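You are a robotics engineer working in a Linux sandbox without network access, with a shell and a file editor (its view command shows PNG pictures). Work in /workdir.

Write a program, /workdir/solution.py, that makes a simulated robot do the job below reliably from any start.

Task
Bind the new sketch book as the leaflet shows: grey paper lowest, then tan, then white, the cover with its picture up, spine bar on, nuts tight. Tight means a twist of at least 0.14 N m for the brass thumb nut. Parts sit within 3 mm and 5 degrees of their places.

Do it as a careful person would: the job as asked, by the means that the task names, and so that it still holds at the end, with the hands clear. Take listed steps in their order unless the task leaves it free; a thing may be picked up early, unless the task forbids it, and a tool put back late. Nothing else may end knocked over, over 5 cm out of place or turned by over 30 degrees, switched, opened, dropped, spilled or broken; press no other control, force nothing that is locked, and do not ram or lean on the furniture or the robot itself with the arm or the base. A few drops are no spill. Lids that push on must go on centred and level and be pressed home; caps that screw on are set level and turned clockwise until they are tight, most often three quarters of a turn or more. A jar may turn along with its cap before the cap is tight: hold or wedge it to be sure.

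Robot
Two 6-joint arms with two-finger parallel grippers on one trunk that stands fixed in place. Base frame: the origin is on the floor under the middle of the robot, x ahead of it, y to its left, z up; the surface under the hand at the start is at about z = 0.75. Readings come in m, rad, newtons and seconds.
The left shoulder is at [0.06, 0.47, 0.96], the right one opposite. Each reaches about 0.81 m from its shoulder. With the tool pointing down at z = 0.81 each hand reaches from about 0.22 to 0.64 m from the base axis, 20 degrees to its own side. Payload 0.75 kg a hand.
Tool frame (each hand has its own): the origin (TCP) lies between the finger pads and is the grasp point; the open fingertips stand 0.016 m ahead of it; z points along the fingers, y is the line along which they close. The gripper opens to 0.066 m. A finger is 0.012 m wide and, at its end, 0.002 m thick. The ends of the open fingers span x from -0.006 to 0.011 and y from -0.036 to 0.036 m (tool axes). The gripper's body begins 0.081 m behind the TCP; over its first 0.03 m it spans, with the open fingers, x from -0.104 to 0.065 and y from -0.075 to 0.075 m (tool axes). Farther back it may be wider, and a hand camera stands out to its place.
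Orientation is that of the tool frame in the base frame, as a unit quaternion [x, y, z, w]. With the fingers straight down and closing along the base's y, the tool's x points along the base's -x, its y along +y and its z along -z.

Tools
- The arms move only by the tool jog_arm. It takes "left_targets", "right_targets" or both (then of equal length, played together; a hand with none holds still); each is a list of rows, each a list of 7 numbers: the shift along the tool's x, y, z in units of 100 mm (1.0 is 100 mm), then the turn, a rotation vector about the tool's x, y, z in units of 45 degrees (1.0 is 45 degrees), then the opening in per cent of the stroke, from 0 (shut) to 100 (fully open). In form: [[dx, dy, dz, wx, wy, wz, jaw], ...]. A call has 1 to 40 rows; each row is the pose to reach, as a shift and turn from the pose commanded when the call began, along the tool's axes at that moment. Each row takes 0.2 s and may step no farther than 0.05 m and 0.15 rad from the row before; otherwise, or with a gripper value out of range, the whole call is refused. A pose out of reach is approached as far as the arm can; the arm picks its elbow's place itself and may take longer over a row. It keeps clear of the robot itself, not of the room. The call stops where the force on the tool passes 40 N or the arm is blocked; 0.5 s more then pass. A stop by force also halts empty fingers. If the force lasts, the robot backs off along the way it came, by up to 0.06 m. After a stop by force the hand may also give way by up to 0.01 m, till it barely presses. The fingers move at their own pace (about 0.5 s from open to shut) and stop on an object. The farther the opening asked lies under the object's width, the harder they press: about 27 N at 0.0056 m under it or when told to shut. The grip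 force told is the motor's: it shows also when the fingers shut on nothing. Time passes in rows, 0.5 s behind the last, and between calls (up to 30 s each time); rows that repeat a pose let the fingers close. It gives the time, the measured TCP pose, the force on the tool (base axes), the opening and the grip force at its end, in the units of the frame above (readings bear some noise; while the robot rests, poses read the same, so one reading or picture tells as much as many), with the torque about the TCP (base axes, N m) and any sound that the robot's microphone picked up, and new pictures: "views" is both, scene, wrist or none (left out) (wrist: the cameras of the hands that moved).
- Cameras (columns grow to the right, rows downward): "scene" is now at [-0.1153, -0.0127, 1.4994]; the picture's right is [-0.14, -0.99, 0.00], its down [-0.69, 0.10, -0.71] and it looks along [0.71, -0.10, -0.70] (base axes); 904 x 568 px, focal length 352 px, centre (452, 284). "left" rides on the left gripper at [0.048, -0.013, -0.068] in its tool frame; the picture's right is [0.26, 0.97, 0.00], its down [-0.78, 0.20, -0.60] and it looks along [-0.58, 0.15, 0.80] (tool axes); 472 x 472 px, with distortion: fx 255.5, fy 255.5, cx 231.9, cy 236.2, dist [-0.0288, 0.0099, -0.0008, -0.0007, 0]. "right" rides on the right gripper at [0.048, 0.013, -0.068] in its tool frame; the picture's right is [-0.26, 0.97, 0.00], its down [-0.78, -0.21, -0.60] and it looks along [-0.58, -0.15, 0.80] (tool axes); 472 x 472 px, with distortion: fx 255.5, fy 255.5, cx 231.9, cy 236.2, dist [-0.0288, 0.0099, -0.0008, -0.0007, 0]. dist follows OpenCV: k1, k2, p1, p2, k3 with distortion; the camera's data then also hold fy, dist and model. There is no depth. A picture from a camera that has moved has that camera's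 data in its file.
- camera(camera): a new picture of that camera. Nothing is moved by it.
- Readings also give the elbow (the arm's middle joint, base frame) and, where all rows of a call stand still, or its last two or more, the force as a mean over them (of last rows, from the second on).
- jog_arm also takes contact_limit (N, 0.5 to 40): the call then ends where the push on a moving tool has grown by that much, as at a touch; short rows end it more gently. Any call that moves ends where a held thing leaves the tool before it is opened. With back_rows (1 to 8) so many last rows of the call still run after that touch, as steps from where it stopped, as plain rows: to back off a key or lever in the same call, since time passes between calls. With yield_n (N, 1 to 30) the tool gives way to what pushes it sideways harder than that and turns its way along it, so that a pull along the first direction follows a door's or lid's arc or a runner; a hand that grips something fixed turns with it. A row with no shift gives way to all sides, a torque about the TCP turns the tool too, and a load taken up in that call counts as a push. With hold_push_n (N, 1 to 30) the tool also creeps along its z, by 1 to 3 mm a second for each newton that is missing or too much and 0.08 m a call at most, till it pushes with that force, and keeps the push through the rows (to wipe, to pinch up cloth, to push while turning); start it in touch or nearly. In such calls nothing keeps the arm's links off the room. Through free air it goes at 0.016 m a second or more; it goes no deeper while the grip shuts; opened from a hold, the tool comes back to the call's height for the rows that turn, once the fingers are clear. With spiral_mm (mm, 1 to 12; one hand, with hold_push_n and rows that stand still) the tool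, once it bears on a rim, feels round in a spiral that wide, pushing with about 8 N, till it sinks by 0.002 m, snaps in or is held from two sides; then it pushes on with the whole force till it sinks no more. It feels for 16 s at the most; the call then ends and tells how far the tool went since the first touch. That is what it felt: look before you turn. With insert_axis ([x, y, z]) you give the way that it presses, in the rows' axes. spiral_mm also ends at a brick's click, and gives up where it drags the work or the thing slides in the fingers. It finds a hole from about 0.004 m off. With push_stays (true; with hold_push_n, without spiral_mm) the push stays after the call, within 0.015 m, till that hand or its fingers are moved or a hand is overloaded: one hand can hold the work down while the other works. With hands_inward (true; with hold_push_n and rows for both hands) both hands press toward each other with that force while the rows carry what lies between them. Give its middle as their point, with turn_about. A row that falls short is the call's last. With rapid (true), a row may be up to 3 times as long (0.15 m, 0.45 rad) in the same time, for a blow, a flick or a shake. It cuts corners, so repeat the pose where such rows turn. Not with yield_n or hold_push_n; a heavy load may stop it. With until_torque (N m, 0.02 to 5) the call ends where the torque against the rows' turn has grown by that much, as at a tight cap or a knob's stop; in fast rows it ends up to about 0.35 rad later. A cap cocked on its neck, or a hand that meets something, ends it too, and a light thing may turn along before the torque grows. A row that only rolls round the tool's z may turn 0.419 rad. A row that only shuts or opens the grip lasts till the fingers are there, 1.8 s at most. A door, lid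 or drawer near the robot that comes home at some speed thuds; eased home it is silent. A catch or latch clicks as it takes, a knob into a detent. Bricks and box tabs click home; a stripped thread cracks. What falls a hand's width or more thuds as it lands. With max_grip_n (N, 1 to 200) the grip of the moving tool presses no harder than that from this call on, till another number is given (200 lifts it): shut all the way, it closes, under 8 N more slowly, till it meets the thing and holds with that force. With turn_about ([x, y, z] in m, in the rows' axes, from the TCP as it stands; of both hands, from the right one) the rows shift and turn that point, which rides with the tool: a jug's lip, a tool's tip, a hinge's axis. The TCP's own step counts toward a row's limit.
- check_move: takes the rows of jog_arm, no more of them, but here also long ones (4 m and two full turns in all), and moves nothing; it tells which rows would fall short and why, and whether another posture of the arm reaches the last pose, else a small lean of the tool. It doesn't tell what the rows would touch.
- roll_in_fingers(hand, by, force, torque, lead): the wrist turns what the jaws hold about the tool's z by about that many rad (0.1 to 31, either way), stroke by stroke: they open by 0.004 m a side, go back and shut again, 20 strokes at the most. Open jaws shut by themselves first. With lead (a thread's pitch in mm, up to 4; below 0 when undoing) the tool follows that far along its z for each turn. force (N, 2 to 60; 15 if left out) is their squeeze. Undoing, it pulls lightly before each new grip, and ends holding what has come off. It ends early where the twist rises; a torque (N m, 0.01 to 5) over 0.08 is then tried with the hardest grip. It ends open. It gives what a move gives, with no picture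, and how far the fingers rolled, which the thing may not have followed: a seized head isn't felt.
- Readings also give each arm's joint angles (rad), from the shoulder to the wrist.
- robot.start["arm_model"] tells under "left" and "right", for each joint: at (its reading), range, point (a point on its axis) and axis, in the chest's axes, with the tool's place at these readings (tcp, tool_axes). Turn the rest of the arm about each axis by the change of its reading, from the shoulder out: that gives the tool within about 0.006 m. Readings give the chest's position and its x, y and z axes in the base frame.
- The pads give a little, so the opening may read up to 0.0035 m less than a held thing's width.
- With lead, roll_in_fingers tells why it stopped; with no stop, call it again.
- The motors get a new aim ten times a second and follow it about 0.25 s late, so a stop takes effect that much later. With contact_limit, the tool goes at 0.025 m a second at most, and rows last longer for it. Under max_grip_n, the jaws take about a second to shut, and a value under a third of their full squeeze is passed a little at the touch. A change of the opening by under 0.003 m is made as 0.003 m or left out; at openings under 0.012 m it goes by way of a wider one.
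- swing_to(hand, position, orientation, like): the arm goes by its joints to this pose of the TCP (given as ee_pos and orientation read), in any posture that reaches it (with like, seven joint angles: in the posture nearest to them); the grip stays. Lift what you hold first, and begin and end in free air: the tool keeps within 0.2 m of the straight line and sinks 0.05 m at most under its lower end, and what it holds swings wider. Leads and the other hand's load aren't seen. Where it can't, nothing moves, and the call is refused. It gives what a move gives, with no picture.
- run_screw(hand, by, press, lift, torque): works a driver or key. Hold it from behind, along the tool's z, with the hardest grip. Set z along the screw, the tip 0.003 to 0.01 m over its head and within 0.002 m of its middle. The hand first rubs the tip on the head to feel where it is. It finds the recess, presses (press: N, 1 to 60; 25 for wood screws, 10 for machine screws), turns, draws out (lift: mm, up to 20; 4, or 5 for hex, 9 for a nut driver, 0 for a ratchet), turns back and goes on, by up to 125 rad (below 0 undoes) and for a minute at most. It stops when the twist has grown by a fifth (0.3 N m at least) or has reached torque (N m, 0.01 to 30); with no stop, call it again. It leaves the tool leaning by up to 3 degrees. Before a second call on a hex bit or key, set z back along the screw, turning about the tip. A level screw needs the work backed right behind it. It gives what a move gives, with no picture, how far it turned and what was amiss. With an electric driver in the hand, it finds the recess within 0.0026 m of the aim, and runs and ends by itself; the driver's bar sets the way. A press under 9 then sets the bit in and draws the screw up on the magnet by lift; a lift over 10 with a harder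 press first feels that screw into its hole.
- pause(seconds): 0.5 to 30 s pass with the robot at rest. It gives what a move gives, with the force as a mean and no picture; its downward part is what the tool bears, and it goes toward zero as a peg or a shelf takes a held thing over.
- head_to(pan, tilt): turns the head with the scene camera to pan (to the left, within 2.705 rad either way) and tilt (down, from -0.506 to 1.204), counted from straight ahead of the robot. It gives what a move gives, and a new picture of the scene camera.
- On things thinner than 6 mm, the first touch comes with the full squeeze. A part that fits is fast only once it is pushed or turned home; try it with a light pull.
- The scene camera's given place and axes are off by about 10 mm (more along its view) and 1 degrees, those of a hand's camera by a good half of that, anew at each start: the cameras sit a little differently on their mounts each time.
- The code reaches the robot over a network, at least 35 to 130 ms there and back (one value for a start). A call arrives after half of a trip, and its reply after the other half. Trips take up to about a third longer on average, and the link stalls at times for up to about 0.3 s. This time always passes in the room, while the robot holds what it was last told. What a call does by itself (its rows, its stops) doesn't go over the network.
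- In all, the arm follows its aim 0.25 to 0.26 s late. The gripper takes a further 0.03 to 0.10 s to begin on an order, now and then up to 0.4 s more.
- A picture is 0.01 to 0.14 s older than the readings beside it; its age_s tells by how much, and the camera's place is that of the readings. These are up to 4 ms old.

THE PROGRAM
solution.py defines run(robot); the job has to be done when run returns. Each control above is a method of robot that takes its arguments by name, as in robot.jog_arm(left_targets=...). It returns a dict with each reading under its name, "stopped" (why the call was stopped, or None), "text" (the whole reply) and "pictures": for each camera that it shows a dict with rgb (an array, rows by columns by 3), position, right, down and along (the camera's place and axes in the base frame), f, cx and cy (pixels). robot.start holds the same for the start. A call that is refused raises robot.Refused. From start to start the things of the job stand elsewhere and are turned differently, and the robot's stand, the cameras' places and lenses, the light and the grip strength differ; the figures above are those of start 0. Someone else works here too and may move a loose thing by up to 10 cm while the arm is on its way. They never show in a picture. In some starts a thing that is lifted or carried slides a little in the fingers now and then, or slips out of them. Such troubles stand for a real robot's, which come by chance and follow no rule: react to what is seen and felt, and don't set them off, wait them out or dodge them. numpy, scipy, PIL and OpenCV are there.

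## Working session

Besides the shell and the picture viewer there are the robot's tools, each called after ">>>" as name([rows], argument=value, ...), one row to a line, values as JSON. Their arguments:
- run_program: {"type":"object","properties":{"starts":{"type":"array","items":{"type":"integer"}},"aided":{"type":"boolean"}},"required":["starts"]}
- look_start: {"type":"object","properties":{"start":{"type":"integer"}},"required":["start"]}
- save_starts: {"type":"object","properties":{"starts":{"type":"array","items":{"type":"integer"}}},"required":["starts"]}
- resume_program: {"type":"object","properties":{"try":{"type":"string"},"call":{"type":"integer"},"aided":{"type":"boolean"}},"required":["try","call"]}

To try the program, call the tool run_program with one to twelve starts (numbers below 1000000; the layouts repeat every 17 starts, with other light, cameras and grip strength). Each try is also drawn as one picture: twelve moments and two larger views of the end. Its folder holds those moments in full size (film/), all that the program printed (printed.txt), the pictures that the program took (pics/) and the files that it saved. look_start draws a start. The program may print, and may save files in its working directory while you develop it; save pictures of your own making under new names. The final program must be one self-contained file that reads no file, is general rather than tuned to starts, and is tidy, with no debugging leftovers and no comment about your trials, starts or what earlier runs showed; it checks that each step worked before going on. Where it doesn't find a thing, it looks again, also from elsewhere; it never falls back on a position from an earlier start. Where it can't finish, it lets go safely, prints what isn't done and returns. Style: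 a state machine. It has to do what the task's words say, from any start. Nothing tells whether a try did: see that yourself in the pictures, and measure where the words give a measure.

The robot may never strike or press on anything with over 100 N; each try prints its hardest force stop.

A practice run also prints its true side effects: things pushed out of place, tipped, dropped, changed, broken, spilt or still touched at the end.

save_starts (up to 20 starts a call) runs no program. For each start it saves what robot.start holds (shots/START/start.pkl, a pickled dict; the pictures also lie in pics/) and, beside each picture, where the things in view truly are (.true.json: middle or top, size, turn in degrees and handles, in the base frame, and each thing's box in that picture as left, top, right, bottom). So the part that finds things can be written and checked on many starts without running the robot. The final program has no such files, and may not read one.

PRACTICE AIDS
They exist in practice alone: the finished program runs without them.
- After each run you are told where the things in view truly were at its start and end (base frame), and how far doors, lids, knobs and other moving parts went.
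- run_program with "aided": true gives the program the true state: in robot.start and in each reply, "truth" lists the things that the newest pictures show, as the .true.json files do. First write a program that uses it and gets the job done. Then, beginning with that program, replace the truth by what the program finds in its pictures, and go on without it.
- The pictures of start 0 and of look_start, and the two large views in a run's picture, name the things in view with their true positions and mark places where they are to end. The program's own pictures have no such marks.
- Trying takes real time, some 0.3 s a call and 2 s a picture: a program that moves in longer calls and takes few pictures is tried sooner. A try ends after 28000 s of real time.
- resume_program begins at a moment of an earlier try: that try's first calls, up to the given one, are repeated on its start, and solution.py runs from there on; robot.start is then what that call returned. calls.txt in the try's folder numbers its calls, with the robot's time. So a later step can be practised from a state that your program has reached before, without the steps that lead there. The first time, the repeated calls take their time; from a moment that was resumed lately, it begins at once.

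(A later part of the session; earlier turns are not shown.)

```bash
cd /workdir && cat dev/z_debug.py dev/x2.py dev/x3.py dev/mk.sh dev/res.sh dev/show.py dev/lib.py dev/lint.py; ls runs | tail -30
```

```text
import pickle,time,os
np.set_printoptions(precision=4,suppress=True,linewidth=170)
def tw(T):
    t=to_twist(T); return '[%s | %s]'%(' '.join('%.1f'%x for x in t[:3]*1000),' '.join('%.1f'%x for x in t[3:]/DEG))
DBG=dict(n=0,fits=[],link=None,moves=[])
_view=Link.view
def view_(self,camera):
    v=_view(self,camera); DBG['n']+=1; v.n=DBG['n']; v.cam=camera; DBG['link']=self
    pickle.dump(dict(rgb=v.rgb,focal=v.focal,centre=v.centre,dist=v.dist,pose=v.pose),open('v%03d.pkl'%v.n,'wb')); return v
Link.view=view_
_call=Link.call
def call_(self,name,**kw):
    DBG['calls']=DBG.get('calls',0)+1
    r=_call(self,name,**kw)
    if r.get('stopped'): say('   STOPPED',name,r['stopped'])
    if name in('roll_in_fingers',) or 'hold_push_n' in kw or 'until_torque' in kw: say('   TEXT',' | '.join(l for l in r['text'].split('\n') if not l.startswith(('left_','right_','chest','head','time')))[:600])
    if 'sound' in r['text'] or 'heard' in r['text']: say('   SOUND',[l for l in r['text'].split('\n') if 'sound' in l or 'heard' in l])
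    return r
Link.call=call_
_locate=locate
def plain(s): return (s.corners,) if isinstance(s,Finger) else (s.place,s.size,s.colour,s.round,s.holes)
def locate(view,model,others,guess,sigma,*a,**k):
    fit=_locate(view,model,others,guess,sigma,*a,**k)
    n=getattr(view,'n',0)
    if not hasattr(view,'saved'):
        view.saved=True; pickle.dump(dict(rgb=view.rgb,focal=view.focal,centre=view.centre,dist=view.dist,pose=view.pose),open('v%03d.pkl'%n,'wb'))
    DBG['fits'].append(dict(n=n,model=[plain(s) for s in model],others=[plain(s) for s in others],guess=guess,sigma=sigma,pose=view.pose,place=fit.place.copy(),share=fit.share,mask=np.packbits(view.mask),a=a,k=k))
    if True: (print if DBG.get('verbose',False) else DBG.setdefault('log',[]).append)('    fit %d v%d %s %d solids share %.2f n %d cost %.1f moved %s'%(len(DBG['fits'])-1,n,getattr(view,'cam','')[:1],len(model),fit.share,fit.count,fit.cost,tw(inv(guess)@fit.place)))
    return fit
_play=Hand.play
def play_(self,commands,**o):
    q0,c0=self.angles,self.command.copy(); r=_play(self,commands,**o)
    DBG['moves'].append(dict(side=self.side,q0=q0,c0=c0,q=self.angles,c=self.command.copy(),n=len(commands),t=self.link.now['time_s'],w=self.width)); return r
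Hand.play=play_
def dump():
    open('log.txt','w').write('\n'.join(DBG.get('log',[]))+'\n')
    pickle.dump(DBG['fits'],open('fits.pkl','wb')); pickle.dump(DBG['moves'],open('moves.pkl','wb'))
def say(*a): DBG.setdefault('log',[]).append(' '.join(map(str,('[%d %.0fs]'%(DBG.get('calls',0),DBG['link'].now['time_s'] if DBG['link'] else 0),*a))))
def state_of(job):
    return dict(book=job.book,rack=job.rack,stack=[plain(p) for p in job.stack],held=job.held,hands={h.side:{k:v for k,v in h.__dict__.items() if k!='link'} for h in(job.left,job.right)},extra={k:v for k,v in job.__dict__.items() if k not in('link','left','right','book','rack','stack','held')})
def restore(job,s):
    job.book,job.rack,job.held=s['book'],s['rack'],s['held']; job.stack=[Solid(*t) for t in s['stack']]
    job.__dict__.update(s['extra'])
    for h in(job.left,job.right): h.__dict__.update(s['hands'][h.side])
def save_state(job,name):
    pickle.dump((state_of(job),name),open('state%03d.pkl'%DBG.get('calls',0),'wb'))
def truth_hook():
    call=Link.call
    def c2(self,name,**kw):
        r=call(self,name,**kw)
        if name=='camera' and r.get('truth') and DBG.get('truth',True):
            say('     truth',' '.join('%s%s y%s t%s'%(x['name'][:4],x['centre'],x['yaw'],x['tilt']) for x in r['truth'] if ('nut' in x['name'] and (x['centre'][2]>0.8 or DBG.get('allnuts'))) or 'back' in x['name']))
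        return r
    Link.call=c2
def run(robot):
    job=Job(robot); DBG['link']=job.link; state=job.survey
    try:
        while state:
            say('==',state.__name__); save_state(job,state.__name__); state=state()
        save_state(job,'end')
    except Trouble as t: print('TROUBLE',t); say('TROUBLE',t)
    finally: dump()
def run(robot):
    job=Job(robot); DBG['link']=job.link; restore(job,STATE); truth_hook(); state=getattr(job,FROM or STATE_NAME); n=0
    try:
        while state:
            say('==',state.__name__); save_state(job,state.__name__); state=state(); n+=1
            if state and (state.__name__ in UNTIL or n>=MAXN): save_state(job,state.__name__); break
        else: save_state(job,'end')
    except Trouble as t: print('TROUBLE',t); say('TROUBLE',t)
    finally: dump()
#!/bin/bash
cd /workdir; cat src/[a-y]_*.py "$@" > solution.py; python dev/lint.py; python -c "exec(open('solution.py').read())"
#!/bin/bash
# res.sh RUN CALL [FROM] [UNTIL] [MAXN]
cd /workdir; python dev/embed.py $1 $2; echo "FROM='$3'; UNTIL='$4'.split(','); MAXN=${5:-999}" >> dev/st.py; dev/mk.sh dev/z_debug.py dev/st.py dev/x3.py
# show.py run cols scale fit-numbers (a-b ranges) ; vN shows the raw view
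exec(open('/workdir/dev/lib.py').read())
def unplain(t): return Finger(t[0]) if len(t)==1 else Solid(*t)
def getview(d,n):
    p=pickle.load(open('%s/v%03d.pkl'%(d,n),'rb')); v=View.__new__(View); v.__dict__.update(p); v._blurred={}; v.pose=p.get('pose',p.get('told')); v.mask=np.zeros(v.rgb.shape[:2],np.uint8); return v
def getfit(d,fits,k):
    f=fits[k]; v=getview(d,f['n']); v.mask=np.unpackbits(f['mask'])[:v.mask.size].reshape(v.mask.shape)
    v.pose=f.get('pose',v.pose)
    return v,[unplain(t) for t in f['model']],[unplain(t) for t in f['others']],f
def rundir(s): return sorted(glob.glob('/workdir/runs/%s*'%s))[0] if not os.path.isdir('/workdir/runs/'+s) else '/workdir/runs/'+s
if __name__=='__main__':
    d=rundir(sys.argv[1]); fits=pickle.load(open(d+'/fits.pkl','rb')); ims=[]; s=float(sys.argv[3]); crop=None
    for a in sys.argv[4:]:
        if a[0]=='c': crop=[int(int(x)*s) for x in a[1:].split(',')]; continue
        raw=a[0]=='v'; a=a.lstrip('v'); lo,hi=(a.split('-')*2)[:2]
        for k in range(int(lo),int(hi)+1):
            if raw: im=drawv(getview(d,k),[],s); lab='v%d'%k
            else: v,m,o,f=getfit(d,fits,k); im=drawv(v,overlay(v,f['place'],m,o),s); lab='%d v%d %.2f'%(k,f['n'],f['share'])
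            if crop: im=im[crop[1]:crop[3],crop[0]:crop[2]].copy()
            cv2.putText(im,lab,(3,14),0,0.5,(255,0,255),1); ims.append(im)
    mont(ims,'/workdir/v/a.png',int(sys.argv[2]))
import sys,pickle,json,time,glob,os
sys.path.insert(0,'/workdir/dev')
from mont import mont
for f_ in sorted(glob.glob('/workdir/src/[a-y]_*.py')): exec(compile(open(f_).read(),f_,'exec'))
exec(open('/workdir/dev/draw.py').read())
import ast,builtins,symtable,sys
src=open('/workdir/solution.py').read(); top=symtable.symtable(src,'s','exec')
known={s.get_name() for s in top.get_symbols() if s.is_assigned() or s.is_imported() or s.is_namespace()}|set(dir(builtins))
used=set()
def walk(t):
    for s in t.get_symbols():
        if s.is_referenced() and (s.is_global() or t is top) and not (s.is_local() and t is not top):
            used.add(s.get_name())
            if s.get_name() not in known: print('UNDEFINED',s.get_name(),'in',t.get_name())
        if False: pass
        if t.get_type()=='function' and s.is_local() and not s.is_referenced() and not s.is_parameter() and len(sys.argv)>1 and s.get_name()!='_': print('unused local',s.get_name(),t.get_name())
    for c in t.get_children(): walk(c)
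walk(top)
tree=ast.parse(src)
attrs={n.attr for n in ast.walk(tree) if isinstance(n,ast.Attribute) and isinstance(n.ctx,ast.Store)}|{n.name for n in ast.walk(tree) if isinstance(n,ast.FunctionDef)}|{n.id for c in ast.walk(tree) if isinstance(c,ast.ClassDef) for b in c.body if isinstance(b,(ast.Assign,ast.AnnAssign)) for n in ast.walk(b) if isinstance(n,ast.Name)}
for n in ast.walk(tree):
    if isinstance(n,ast.Attribute) and isinstance(n.value,ast.Name) and n.value.id in('self','job','hand') and n.attr not in attrs and not n.attr.startswith('__'): print('UNDEFINED attr',n.attr,n.lineno)
if len(sys.argv)>1:
    print('unused:',sorted(known-set(dir(builtins))-used))
    loaded={n.attr for n in ast.walk(tree) if isinstance(n,ast.Attribute) and isinstance(n.ctx,ast.Load)}|used
    print('unused attrs:',sorted(attrs-loaded-{n.id for n in ast.walk(tree) if isinstance(n,ast.Name) and isinstance(n.ctx,ast.Load)}))
010_start5
011_start0
011_start3
012_start0
012_start2
012_start3
012_start6
013_start2
013_start3
013_start6
014_start3
015_start3
016_start0
016_start14
016_start2
016_start4
016_start6
016_start9
017_start2
018_start2
019_start2
020_start2
021_start2
022_start2
023_start2
024_start2
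025_start2
026_start2
027_start2
reg
```

View /workdir/start0/pics/000_scene.png

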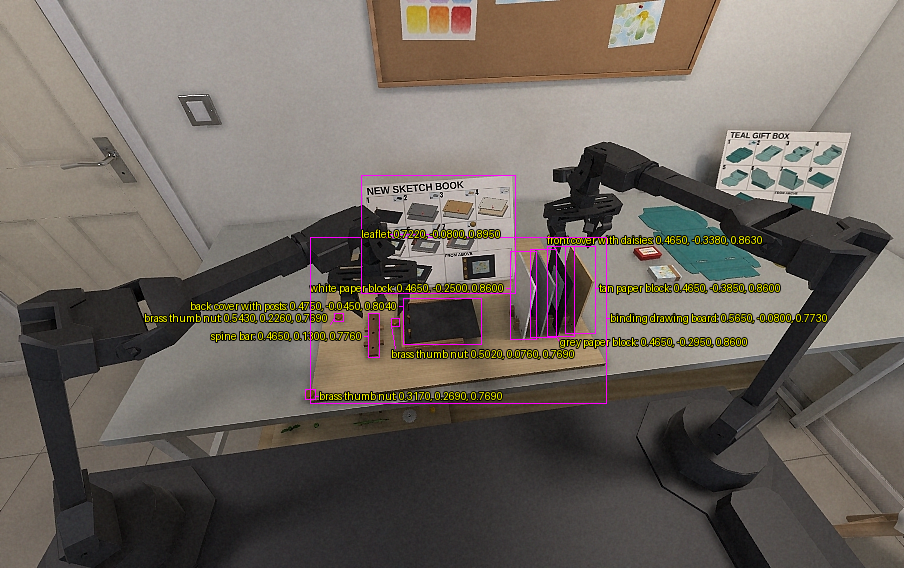

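```bash
cd /workdir && grep -h 'slid' runs/02[0-7]*/log.txt | head -20; grep -h 'fit 0 v1 ' runs/0{11,12,13,16}*/log.txt; grep -h -e 'fit [12] v' runs/0{12,13,16}*/log.txt | head -20; grep -v '^    fit' runs/027*/log.txt | grep -v -e TEXT -e placed | tail -32
```

```text
[170 215s]    slid [-0.1 0.6 0.1 | 0.0 -0.0 -0.0] 0.68
[172 217s]    slid [0.2 0.4 -0.0 | -0.0 -0.0 0.0] 0.75
[174 218s]    slid [1.1 -0.8 -1.1 | -0.0 0.0 0.0] 0.69
[176 220s]    slid [-1.3 1.0 1.0 | -0.0 -0.0 0.0] 0.75
[178 221s]    slid [0.1 0.4 0.6 | -0.0 -0.0 0.0] 0.81
[180 222s]    slid [0.3 -0.2 -0.1 | 0.0 -0.0 0.0] 0.76
[182 223s]    slid [-1.7 -0.8 0.1 | -0.0 0.0 0.0] 0.72
[170 215s]    slid [-0.1 0.6 -0.0 | -0.0 0.0 0.0] 0.69
[172 217s]    slid [0.1 0.3 0.1 | 0.0 0.0 -0.0] 0.75
[174 218s]    slid [-1.0 1.0 -0.2 | -0.0 0.0 -0.0] 0.75
    fit 0 v1 s 8 solids share 0.70 n 288 cost 3.1 moved [71.4 11.0 5.3 | -0.8 -0.2 1.1]
    fit 0 v1 s 8 solids share 0.74 n 97 cost 2.1 moved [5.0 52.9 -12.3 | -0.0 0.1 0.7]
    fit 0 v1 s 8 solids share 0.74 n 302 cost 8.8 moved [-38.7 -74.0 -10.5 | 2.0 1.4 0.6]
    fit 0 v1 s 8 solids share 0.76 n 221 cost 1.5 moved [6.5 -61.9 -3.7 | -0.2 0.7 0.2]
    fit 0 v1 s 8 solids share 0.82 n 409 cost 2.3 moved [12.0 51.8 8.6 | -0.6 -0.8 -0.3]
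    fit 0 v1 s 8 solids share 0.67 n 271 cost 2.9 moved [72.7 10.6 5.6 | -0.6 -0.2 0.9]
    fit 0 v1 s 8 solids share 0.71 n 337 cost 5.8 moved [16.6 8.1 20.6 | 0.9 -0.7 -1.0]
    fit 0 v1 s 8 solids share 0.74 n 307 cost 9.2 moved [-38.6 -73.9 -10.9 | 2.0 1.5 0.6]
    fit 0 v1 s 8 solids share 0.58 n 280 cost 2.4 moved [-48.1 -36.6 -0.6 | 0.2 1.1 0.2]
    fit 1 v2 l 2 solids share 1.00 n 118 cost 1.7 moved [5.1 -3.7 -4.9 | 0.4 0.2 0.1]
    fit 2 v3 r 2 solids share 1.00 n 92 cost 2.9 moved [-7.8 1.9 6.1 | -0.3 -0.3 0.3]
    fit 1 v2 l 2 solids share 1.00 n 118 cost 1.8 moved [4.0 -0.6 -5.9 | 0.0 0.3 0.4]
    fit 2 v3 r 2 solids share 1.00 n 118 cost 2.7 moved [10.3 1.3 -3.4 | 0.3 -0.0 0.0]
    fit 1 v2 l 2 solids share 1.00 n 121 cost 2.1 moved [2.1 1.0 -8.6 | 0.0 -0.4 0.1]
    fit 2 v3 r 2 solids share 1.00 n 97 cost 2.7 moved [-5.8 3.9 2.8 | 0.2 -0.6 -0.2]
    fit 1 v2 l 2 solids share 1.00 n 124 cost 3.0 moved [8.2 -1.1 -7.2 | 0.3 0.2 0.4]
    fit 2 v3 r 2 solids share 1.00 n 120 cost 1.7 moved [4.2 1.2 -7.2 | 0.2 0.3 0.2]
    fit 1 v2 l 2 solids share 1.00 n 109 cost 1.6 moved [-1.8 1.4 -3.6 | 0.3 -0.4 0.2]
    fit 2 v3 r 2 solids share 1.00 n 108 cost 1.1 moved [-0.2 -2.2 -2.9 | 0.1 0.4 -0.0]
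    fit 1 v2 l 2 solids share 1.00 n 118 cost 1.7 moved [5.1 -3.7 -4.8 | 0.4 0.2 0.1]
    fit 2 v3 r 2 solids share 1.00 n 92 cost 2.9 moved [-7.8 1.9 6.1 | -0.3 -0.3 0.3]
    fit 1 v2 l 2 solids share 1.00 n 115 cost 1.6 moved [-2.1 -2.3 -6.8 | 0.0 -0.2 -0.2]
    fit 2 v3 r 2 solids share 1.00 n 114 cost 0.9 moved [2.3 -1.0 -5.1 | 0.3 -0.1 -0.1]
    fit 1 v2 l 2 solids share 1.00 n 121 cost 2.1 moved [2.1 1.0 -8.6 | 0.0 -0.4 0.1]
    fit 2 v3 r 2 solids share 1.00 n 97 cost 2.7 moved [-5.8 3.9 2.8 | 0.2 -0.6 -0.2]
    fit 1 v2 l 2 solids share 1.00 n 112 cost 3.6 moved [1.5 4.0 -4.8 | 0.0 0.7 0.3]
    fit 2 v3 r 2 solids share 0.98 n 98 cost 2.7 moved [6.4 -1.4 4.5 | -0.3 0.4 -0.0]
[249 350s] book [1.5 1.7 0.0 | 0.0 0.0 -0.2] 0.74
[249 350s] nut on post [47.1 81.3 62.3] 0.71
[252 353s]    low tip [-2.1 -0.7 60.3] lean 15.8 j6 -2.69 w 30.3 0.0 F [-11.9, 9.2, 0.5] T [-0.15, -0.1, 0.02]
[254 355s]    shut tip [-1.8 -1.2 61. ] lean 15.9 j6 -2.69 w 19.0 9.4 F [3.9, -1.6, 1.8] T [0.09, 0.25, 0.01]
[255 358s]    STOPPED jog_arm stopped in row 6 (left hand): the held thing left the tool; the commanded pose is now the measured one
[255 358s]    rolled tip [-1.  -0.6 63.1] lean 15.9 j6 -1.04 w 17.7 4.4 F [-3.4, 2.4, 1.5] T [-0.16, -0.1, -0.04]
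[257 360s] == tighten_nut
[259 361s]      truth back[0.525, 0.005, 0.804] y-90.0 t0 bras[0.573, 0.086, 0.822] y-173.0 t0
[259 361s] book [1.5 0.9 0.0 | 0.0 0.0 -0.2] 0.77
[259 361s] nut on post [47.  81.  61.1] 0.63
[263 365s]    low tip [ 4.7 -1.9 69.2] lean 16.8 j6 -0.45 w 29.6 0.0 F [-13.1, 8.5, -0.9] T [-0.1, -0.18, 0.01]
[265 367s]    shut tip [ 4.1 -2.  69.7] lean 16.5 j6 -0.45 w 12.6 0.1 F [-10.1, 7.4, -1.0] T [-0.13, -0.15, 0.08]
[265 367s]    tightened tip [ 4.1 -2.  69.7] lean 16.5 j6 -0.45 w 12.6 0.1 F [-10.1, 7.4, -1.0] T [-0.13, -0.15, 0.08]
[267 370s] == turn_nut
[270 373s]      truth back[0.525, 0.004, 0.804] y-91.0 t0 bras[0.573, 0.085, 0.822] y-173.0 t0
[270 373s] book [1.5 -0.3 0.0 | 0.0 0.0 -0.2] 0.56
[270 373s] nut on post [47.9 78.9 61.2] 0.67
[274 377s]    low tip [-0.9  0.9 57.8] lean 15.8 j6 -2.68 w 29.6 0.0 F [-10.4, 6.8, 0.8] T [-0.05, 0.0, 0.01]
[276 379s]    shut tip [-1.1  1.1 57.1] lean 15.8 j6 -2.67 w 19.4 12.1 F [-9.2, 5.8, -3.3] T [-0.1, -0.11, 0.05]
[277 381s]    STOPPED jog_arm stopped in row 4 (left hand): the torque grew by the amount asked; the commanded pose is now the measured one
[277 381s]    rolled tip [ 0.2  0.8 60. ] lean 16.0 j6 -1.89 w 20.1 14.3 F [-6.0, 5.6, -2.8] T [-0.1, -0.14, -0.01]
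[279 383s] == tighten_nut
[281 384s]      truth back[0.525, 0.005, 0.804] y-90.0 t0 bras[0.572, 0.086, 0.821] y142.0 t0
[281 384s] book [1.5 0.1 0.0 | 0.0 0.0 -0.2] 0.45
[281 384s] nut on post [46.4 80.3 62.6] 0.6
[285 389s]    low tip [ 0.8 -1.4 63.9] lean 16.0 j6 -0.47 w 29.9 0.1 F [-12.2, 10.3, 0.3] T [-0.03, -0.17, 0.0]
[287 391s]    shut tip [ 0.3 -2.2 62.1] lean 16.0 j6 -0.47 w 19.0 33.0 F [-6.8, 4.3, -1.2] T [-0.14, -0.15, -0.06]
[288 395s]    STOPPED jog_arm stopped in row 12 (left hand): the torque grew by the amount asked; the commanded pose is now the measured one
[288 395s]    tightened tip [ 1.5 -2.5 64.9] lean 16.4 j6 0.03 w 18.7 33.2 F [-4.6, 3.1, -0.4] T [-0.09, -0.08, -0.1]
[291 397s]      truth back[0.525, 0.005, 0.804] y-91.0 t0 bras[0.573, 0.085, 0.821] y125.0 t0
[291 397s] book [1.5 -0.1 0.0 | 0.0 0.0 -0.2] 0.66
[291 397s] nut on post [46.7 80.4 60.7] 0.69grep: runs/011*/log.txt: No such file or directory
```

```bash
cd /workdir && grep -v '^    fit' runs/013_start2/log.txt | grep -v -e TEXT -e placed | cut -c1-150 | tail -42;  grep -v '^    fit' runs/018_start2/log.txt | grep -v -e TEXT -e placed | cut -c1-150 | head -24; ls runs/027_start2 | grep -v pkl
```

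```text
[52 73s] == carry_plate
[53 73s] book [-0.4 -1.0 0.0 | -0.0 -0.0 -0.4]
[55 78s] in hand [1.7 -1.5 0.6 | 0.2 0.1 -0.3] [ -46.7 -136.3    2.7]
[56 82s] == thread_plate
[57 82s] holes [[0.9, -31.1, 24.0], [0.9, -30.9, 23.5], [0.9, -30.7, 22.9]] tilt 15.6 aim 5.0
[59 84s] holes [[1.1, -1.2, 2.9], [1.1, -1.2, 2.7], [1.1, -1.2, 2.5]] tilt 9.5 aim 4.0
[61 84s] holes [[0.6, 0.3, 2.6], [0.6, 0.1, 2.8], [0.5, 0.0, 2.9]] tilt 9.1 aim 2.9
[63 86s] holes [[-0.3, 1.4, -0.6], [-0.3, 1.4, -0.5], [-0.3, 1.4, -0.4]] tilt 8.9 aim -2.1
[65 87s] holes [[-0.3, 0.2, -5.7], [-0.3, 0.2, -5.7], [-0.3, 0.2, -5.7]] tilt 8.6 aim -5.4
[65 87s] == release_plate
[70 93s] posts [-0.3 -0.8 0.0 | -0.0 -0.0 -0.3] 0.7395369266172948
[70 93s] seated [-1.0 -0.8 0.7 | 0.1 0.0 -0.7]
[70 93s] seated [-1.1 -1.1 0.0 | 0.0 -0.0 -0.6]
[70 93s] == take_plate
[76 101s] width 0.0041 33.5
[78 105s] == carry_plate
[79 105s] book [-0.4 -0.7 0.0 | 0.0 -0.0 -0.3]
[81 109s] in hand [1.4 -1.6 -1.3 | -0.2 0.0 -0.3] [ -44.6 -138.8    3.4]
[82 112s] == thread_plate
[83 112s] holes [[1.3, -31.7, 24.9], [1.3, -31.5, 24.8], [1.3, -31.4, 24.7]] tilt 15.4 aim 5.0
[85 114s] holes [[1.3, -0.1, 2.6], [1.3, -0.2, 2.6], [1.3, -0.4, 2.6]] tilt 9.4 aim 4.0
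[87 116s] holes [[-0.5, 0.3, -1.8], [-0.5, 0.4, -1.9], [-0.5, 0.4, -1.9]] tilt 8.9 aim -2.4
[89 116s] holes [[-0.7, -0.3, -5.9], [-0.7, -0.4, -6.0], [-0.7, -0.4, -6.0]] tilt 9.0 aim -6.8
[89 116s] == release_plate
[94 123s] posts [-0.6 -0.9 0.0 | 0.0 -0.0 -0.4] 0.8088268571208933
[94 123s] seated [-1.0 -0.3 0.8 | 0.1 0.1 -0.6]
[94 123s] seated [-1.1 -0.5 -0.0 | 0.0 0.0 -0.5]
[94 123s] == take_plate
[101 132s] width 0.002 33.4
[103 136s] == carry_plate
[104 136s] book [-0.6 -0.9 0.0 | 0.0 -0.0 -0.4]
[106 141s] in hand [-6.2 2.9 -5.9 | -1.3 -0.4 3.0] [ -48.9 -143.8    4.3]
[107 144s] == thread_plate
[108 144s] holes [[1.9, -32.6, 27.5], [1.9, -32.4, 27.0], [1.9, -32.3, 26.5]] tilt 14.6 aim 5.0
[110 146s] holes [[1.5, -0.3, 2.8], [1.5, -0.4, 2.9], [1.5, -0.4, 3.0]] tilt 9.5 aim 4.0
[112 147s] holes [[0.2, 0.6, 4.1], [0.2, 0.7, 4.2], [0.2, 0.8, 4.2]] tilt 8.9 aim 3.0
[114 148s] holes [[0.4, -0.1, -1.8], [0.4, -0.1, -1.7], [0.4, -0.1, -1.7]] tilt 9.1 aim -0.8
[116 149s] holes [[0.7, 0.2, -5.3], [0.7, 0.2, -5.3], [0.7, 0.1, -5.4]] tilt 8.8 aim -6.7
[116 149s] == release_plate
[121 155s] posts [-0.6 -0.7 0.0 | 0.0 -0.0 -0.4] 0.7434824632432803
[121 155s] seated [-1.0 -0.7 0.4 | 0.1 -0.1 -0.7]
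[121 155s] seated [-1.0 -0.8 0.0 | 0.0 -0.0 -0.6]
[121 155s] == take_bar
[127 166s] bar [-9.6 174.8 10.1 | -0.0 -0.3 -0.1] [-9.6 175.1 10.5 | 0.1 0.1 0.0] 0.926846796984696
[130 170s] width 0.0228
[130 170s] == carry_bar
[134 174s] in hand [-0.2 -1.8 0.0 | -0.7 0.2 -0.0] [ 2.6  0.2 14.7]
[134 174s] == thread_plate
[135 174s] holes [[-1.0, -1.3, 15.3], [-1.0, -1.7, 15.3], [-1.0, -2.0, 15.3]] tilt 0.8 aim 5.0
[137 176s] holes [[0.3, 0.0, 0.6], [0.3, -0.1, 0.4], [0.3, -0.1, 0.3]] tilt 0.3 aim 3.0
[139 177s] holes [[1.8, -1.4, 0.6], [1.8, -1.5, 0.7], [1.8, -1.7, 0.8]] tilt 0.2 aim -4.4
[141 179s] holes [[0.4, -0.2, 0.6], [0.4, -0.4, 0.6], [0.4, -0.6, 0.7]] tilt 0.1 aim 1.0
[143 180s] holes [[-0.8, 0.5, -6.8], [-0.8, 0.7, -6.7], [-0.8, 0.8, -6.6]] tilt 0.4 aim -4.3
[143 180s] == release_bar
[147 184s] posts [-0.3 -0.2 0.0 | 0.0 0.0 -0.3] 0.8974358974358975
[147 184s] seated [-1.2 -0.3 4.3 | 0.7 2.5 -0.0] 0.7918213261007718
[147 184s] == find_nuts
[149 186s] spots [[-0.117, 0.147, 0.007], [0.034, 0.346, -0.005], [0.141, 0.222, 0.007]]
[149 186s] == study_nut
[156 199s] rest {0: np.float64(0.92), 40: np.float64(0.67), 85: np.float64(0.49), 180: np.float64(0.48)} [-117.3  146.8    6.4] [0. 0. 1.] tri [-116.3
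[156 199s] == take_nut
[160 207s] nut [0.1 0.4 0.3 | -0.0 0.0 0.0] 0.82 hand [-1.0 1.0 -32.6 | -0.0 -0.2 0.2]
[162 209s] nut [-0.4 0.2 0.4 | 0.0 -0.0 -0.0] 0.73 hand [0.2 0.6 -7.1 | -0.0 0.4 0.3]
[168 214s] width 0.019 in hand [-0.2 0.1 0.7 | -0.0 0.1 0.1] [ 0.2 -0.1 12.3] 0.73
calls.txt
film
film.png
log.txt
pics
printed.txt
solution.py
```

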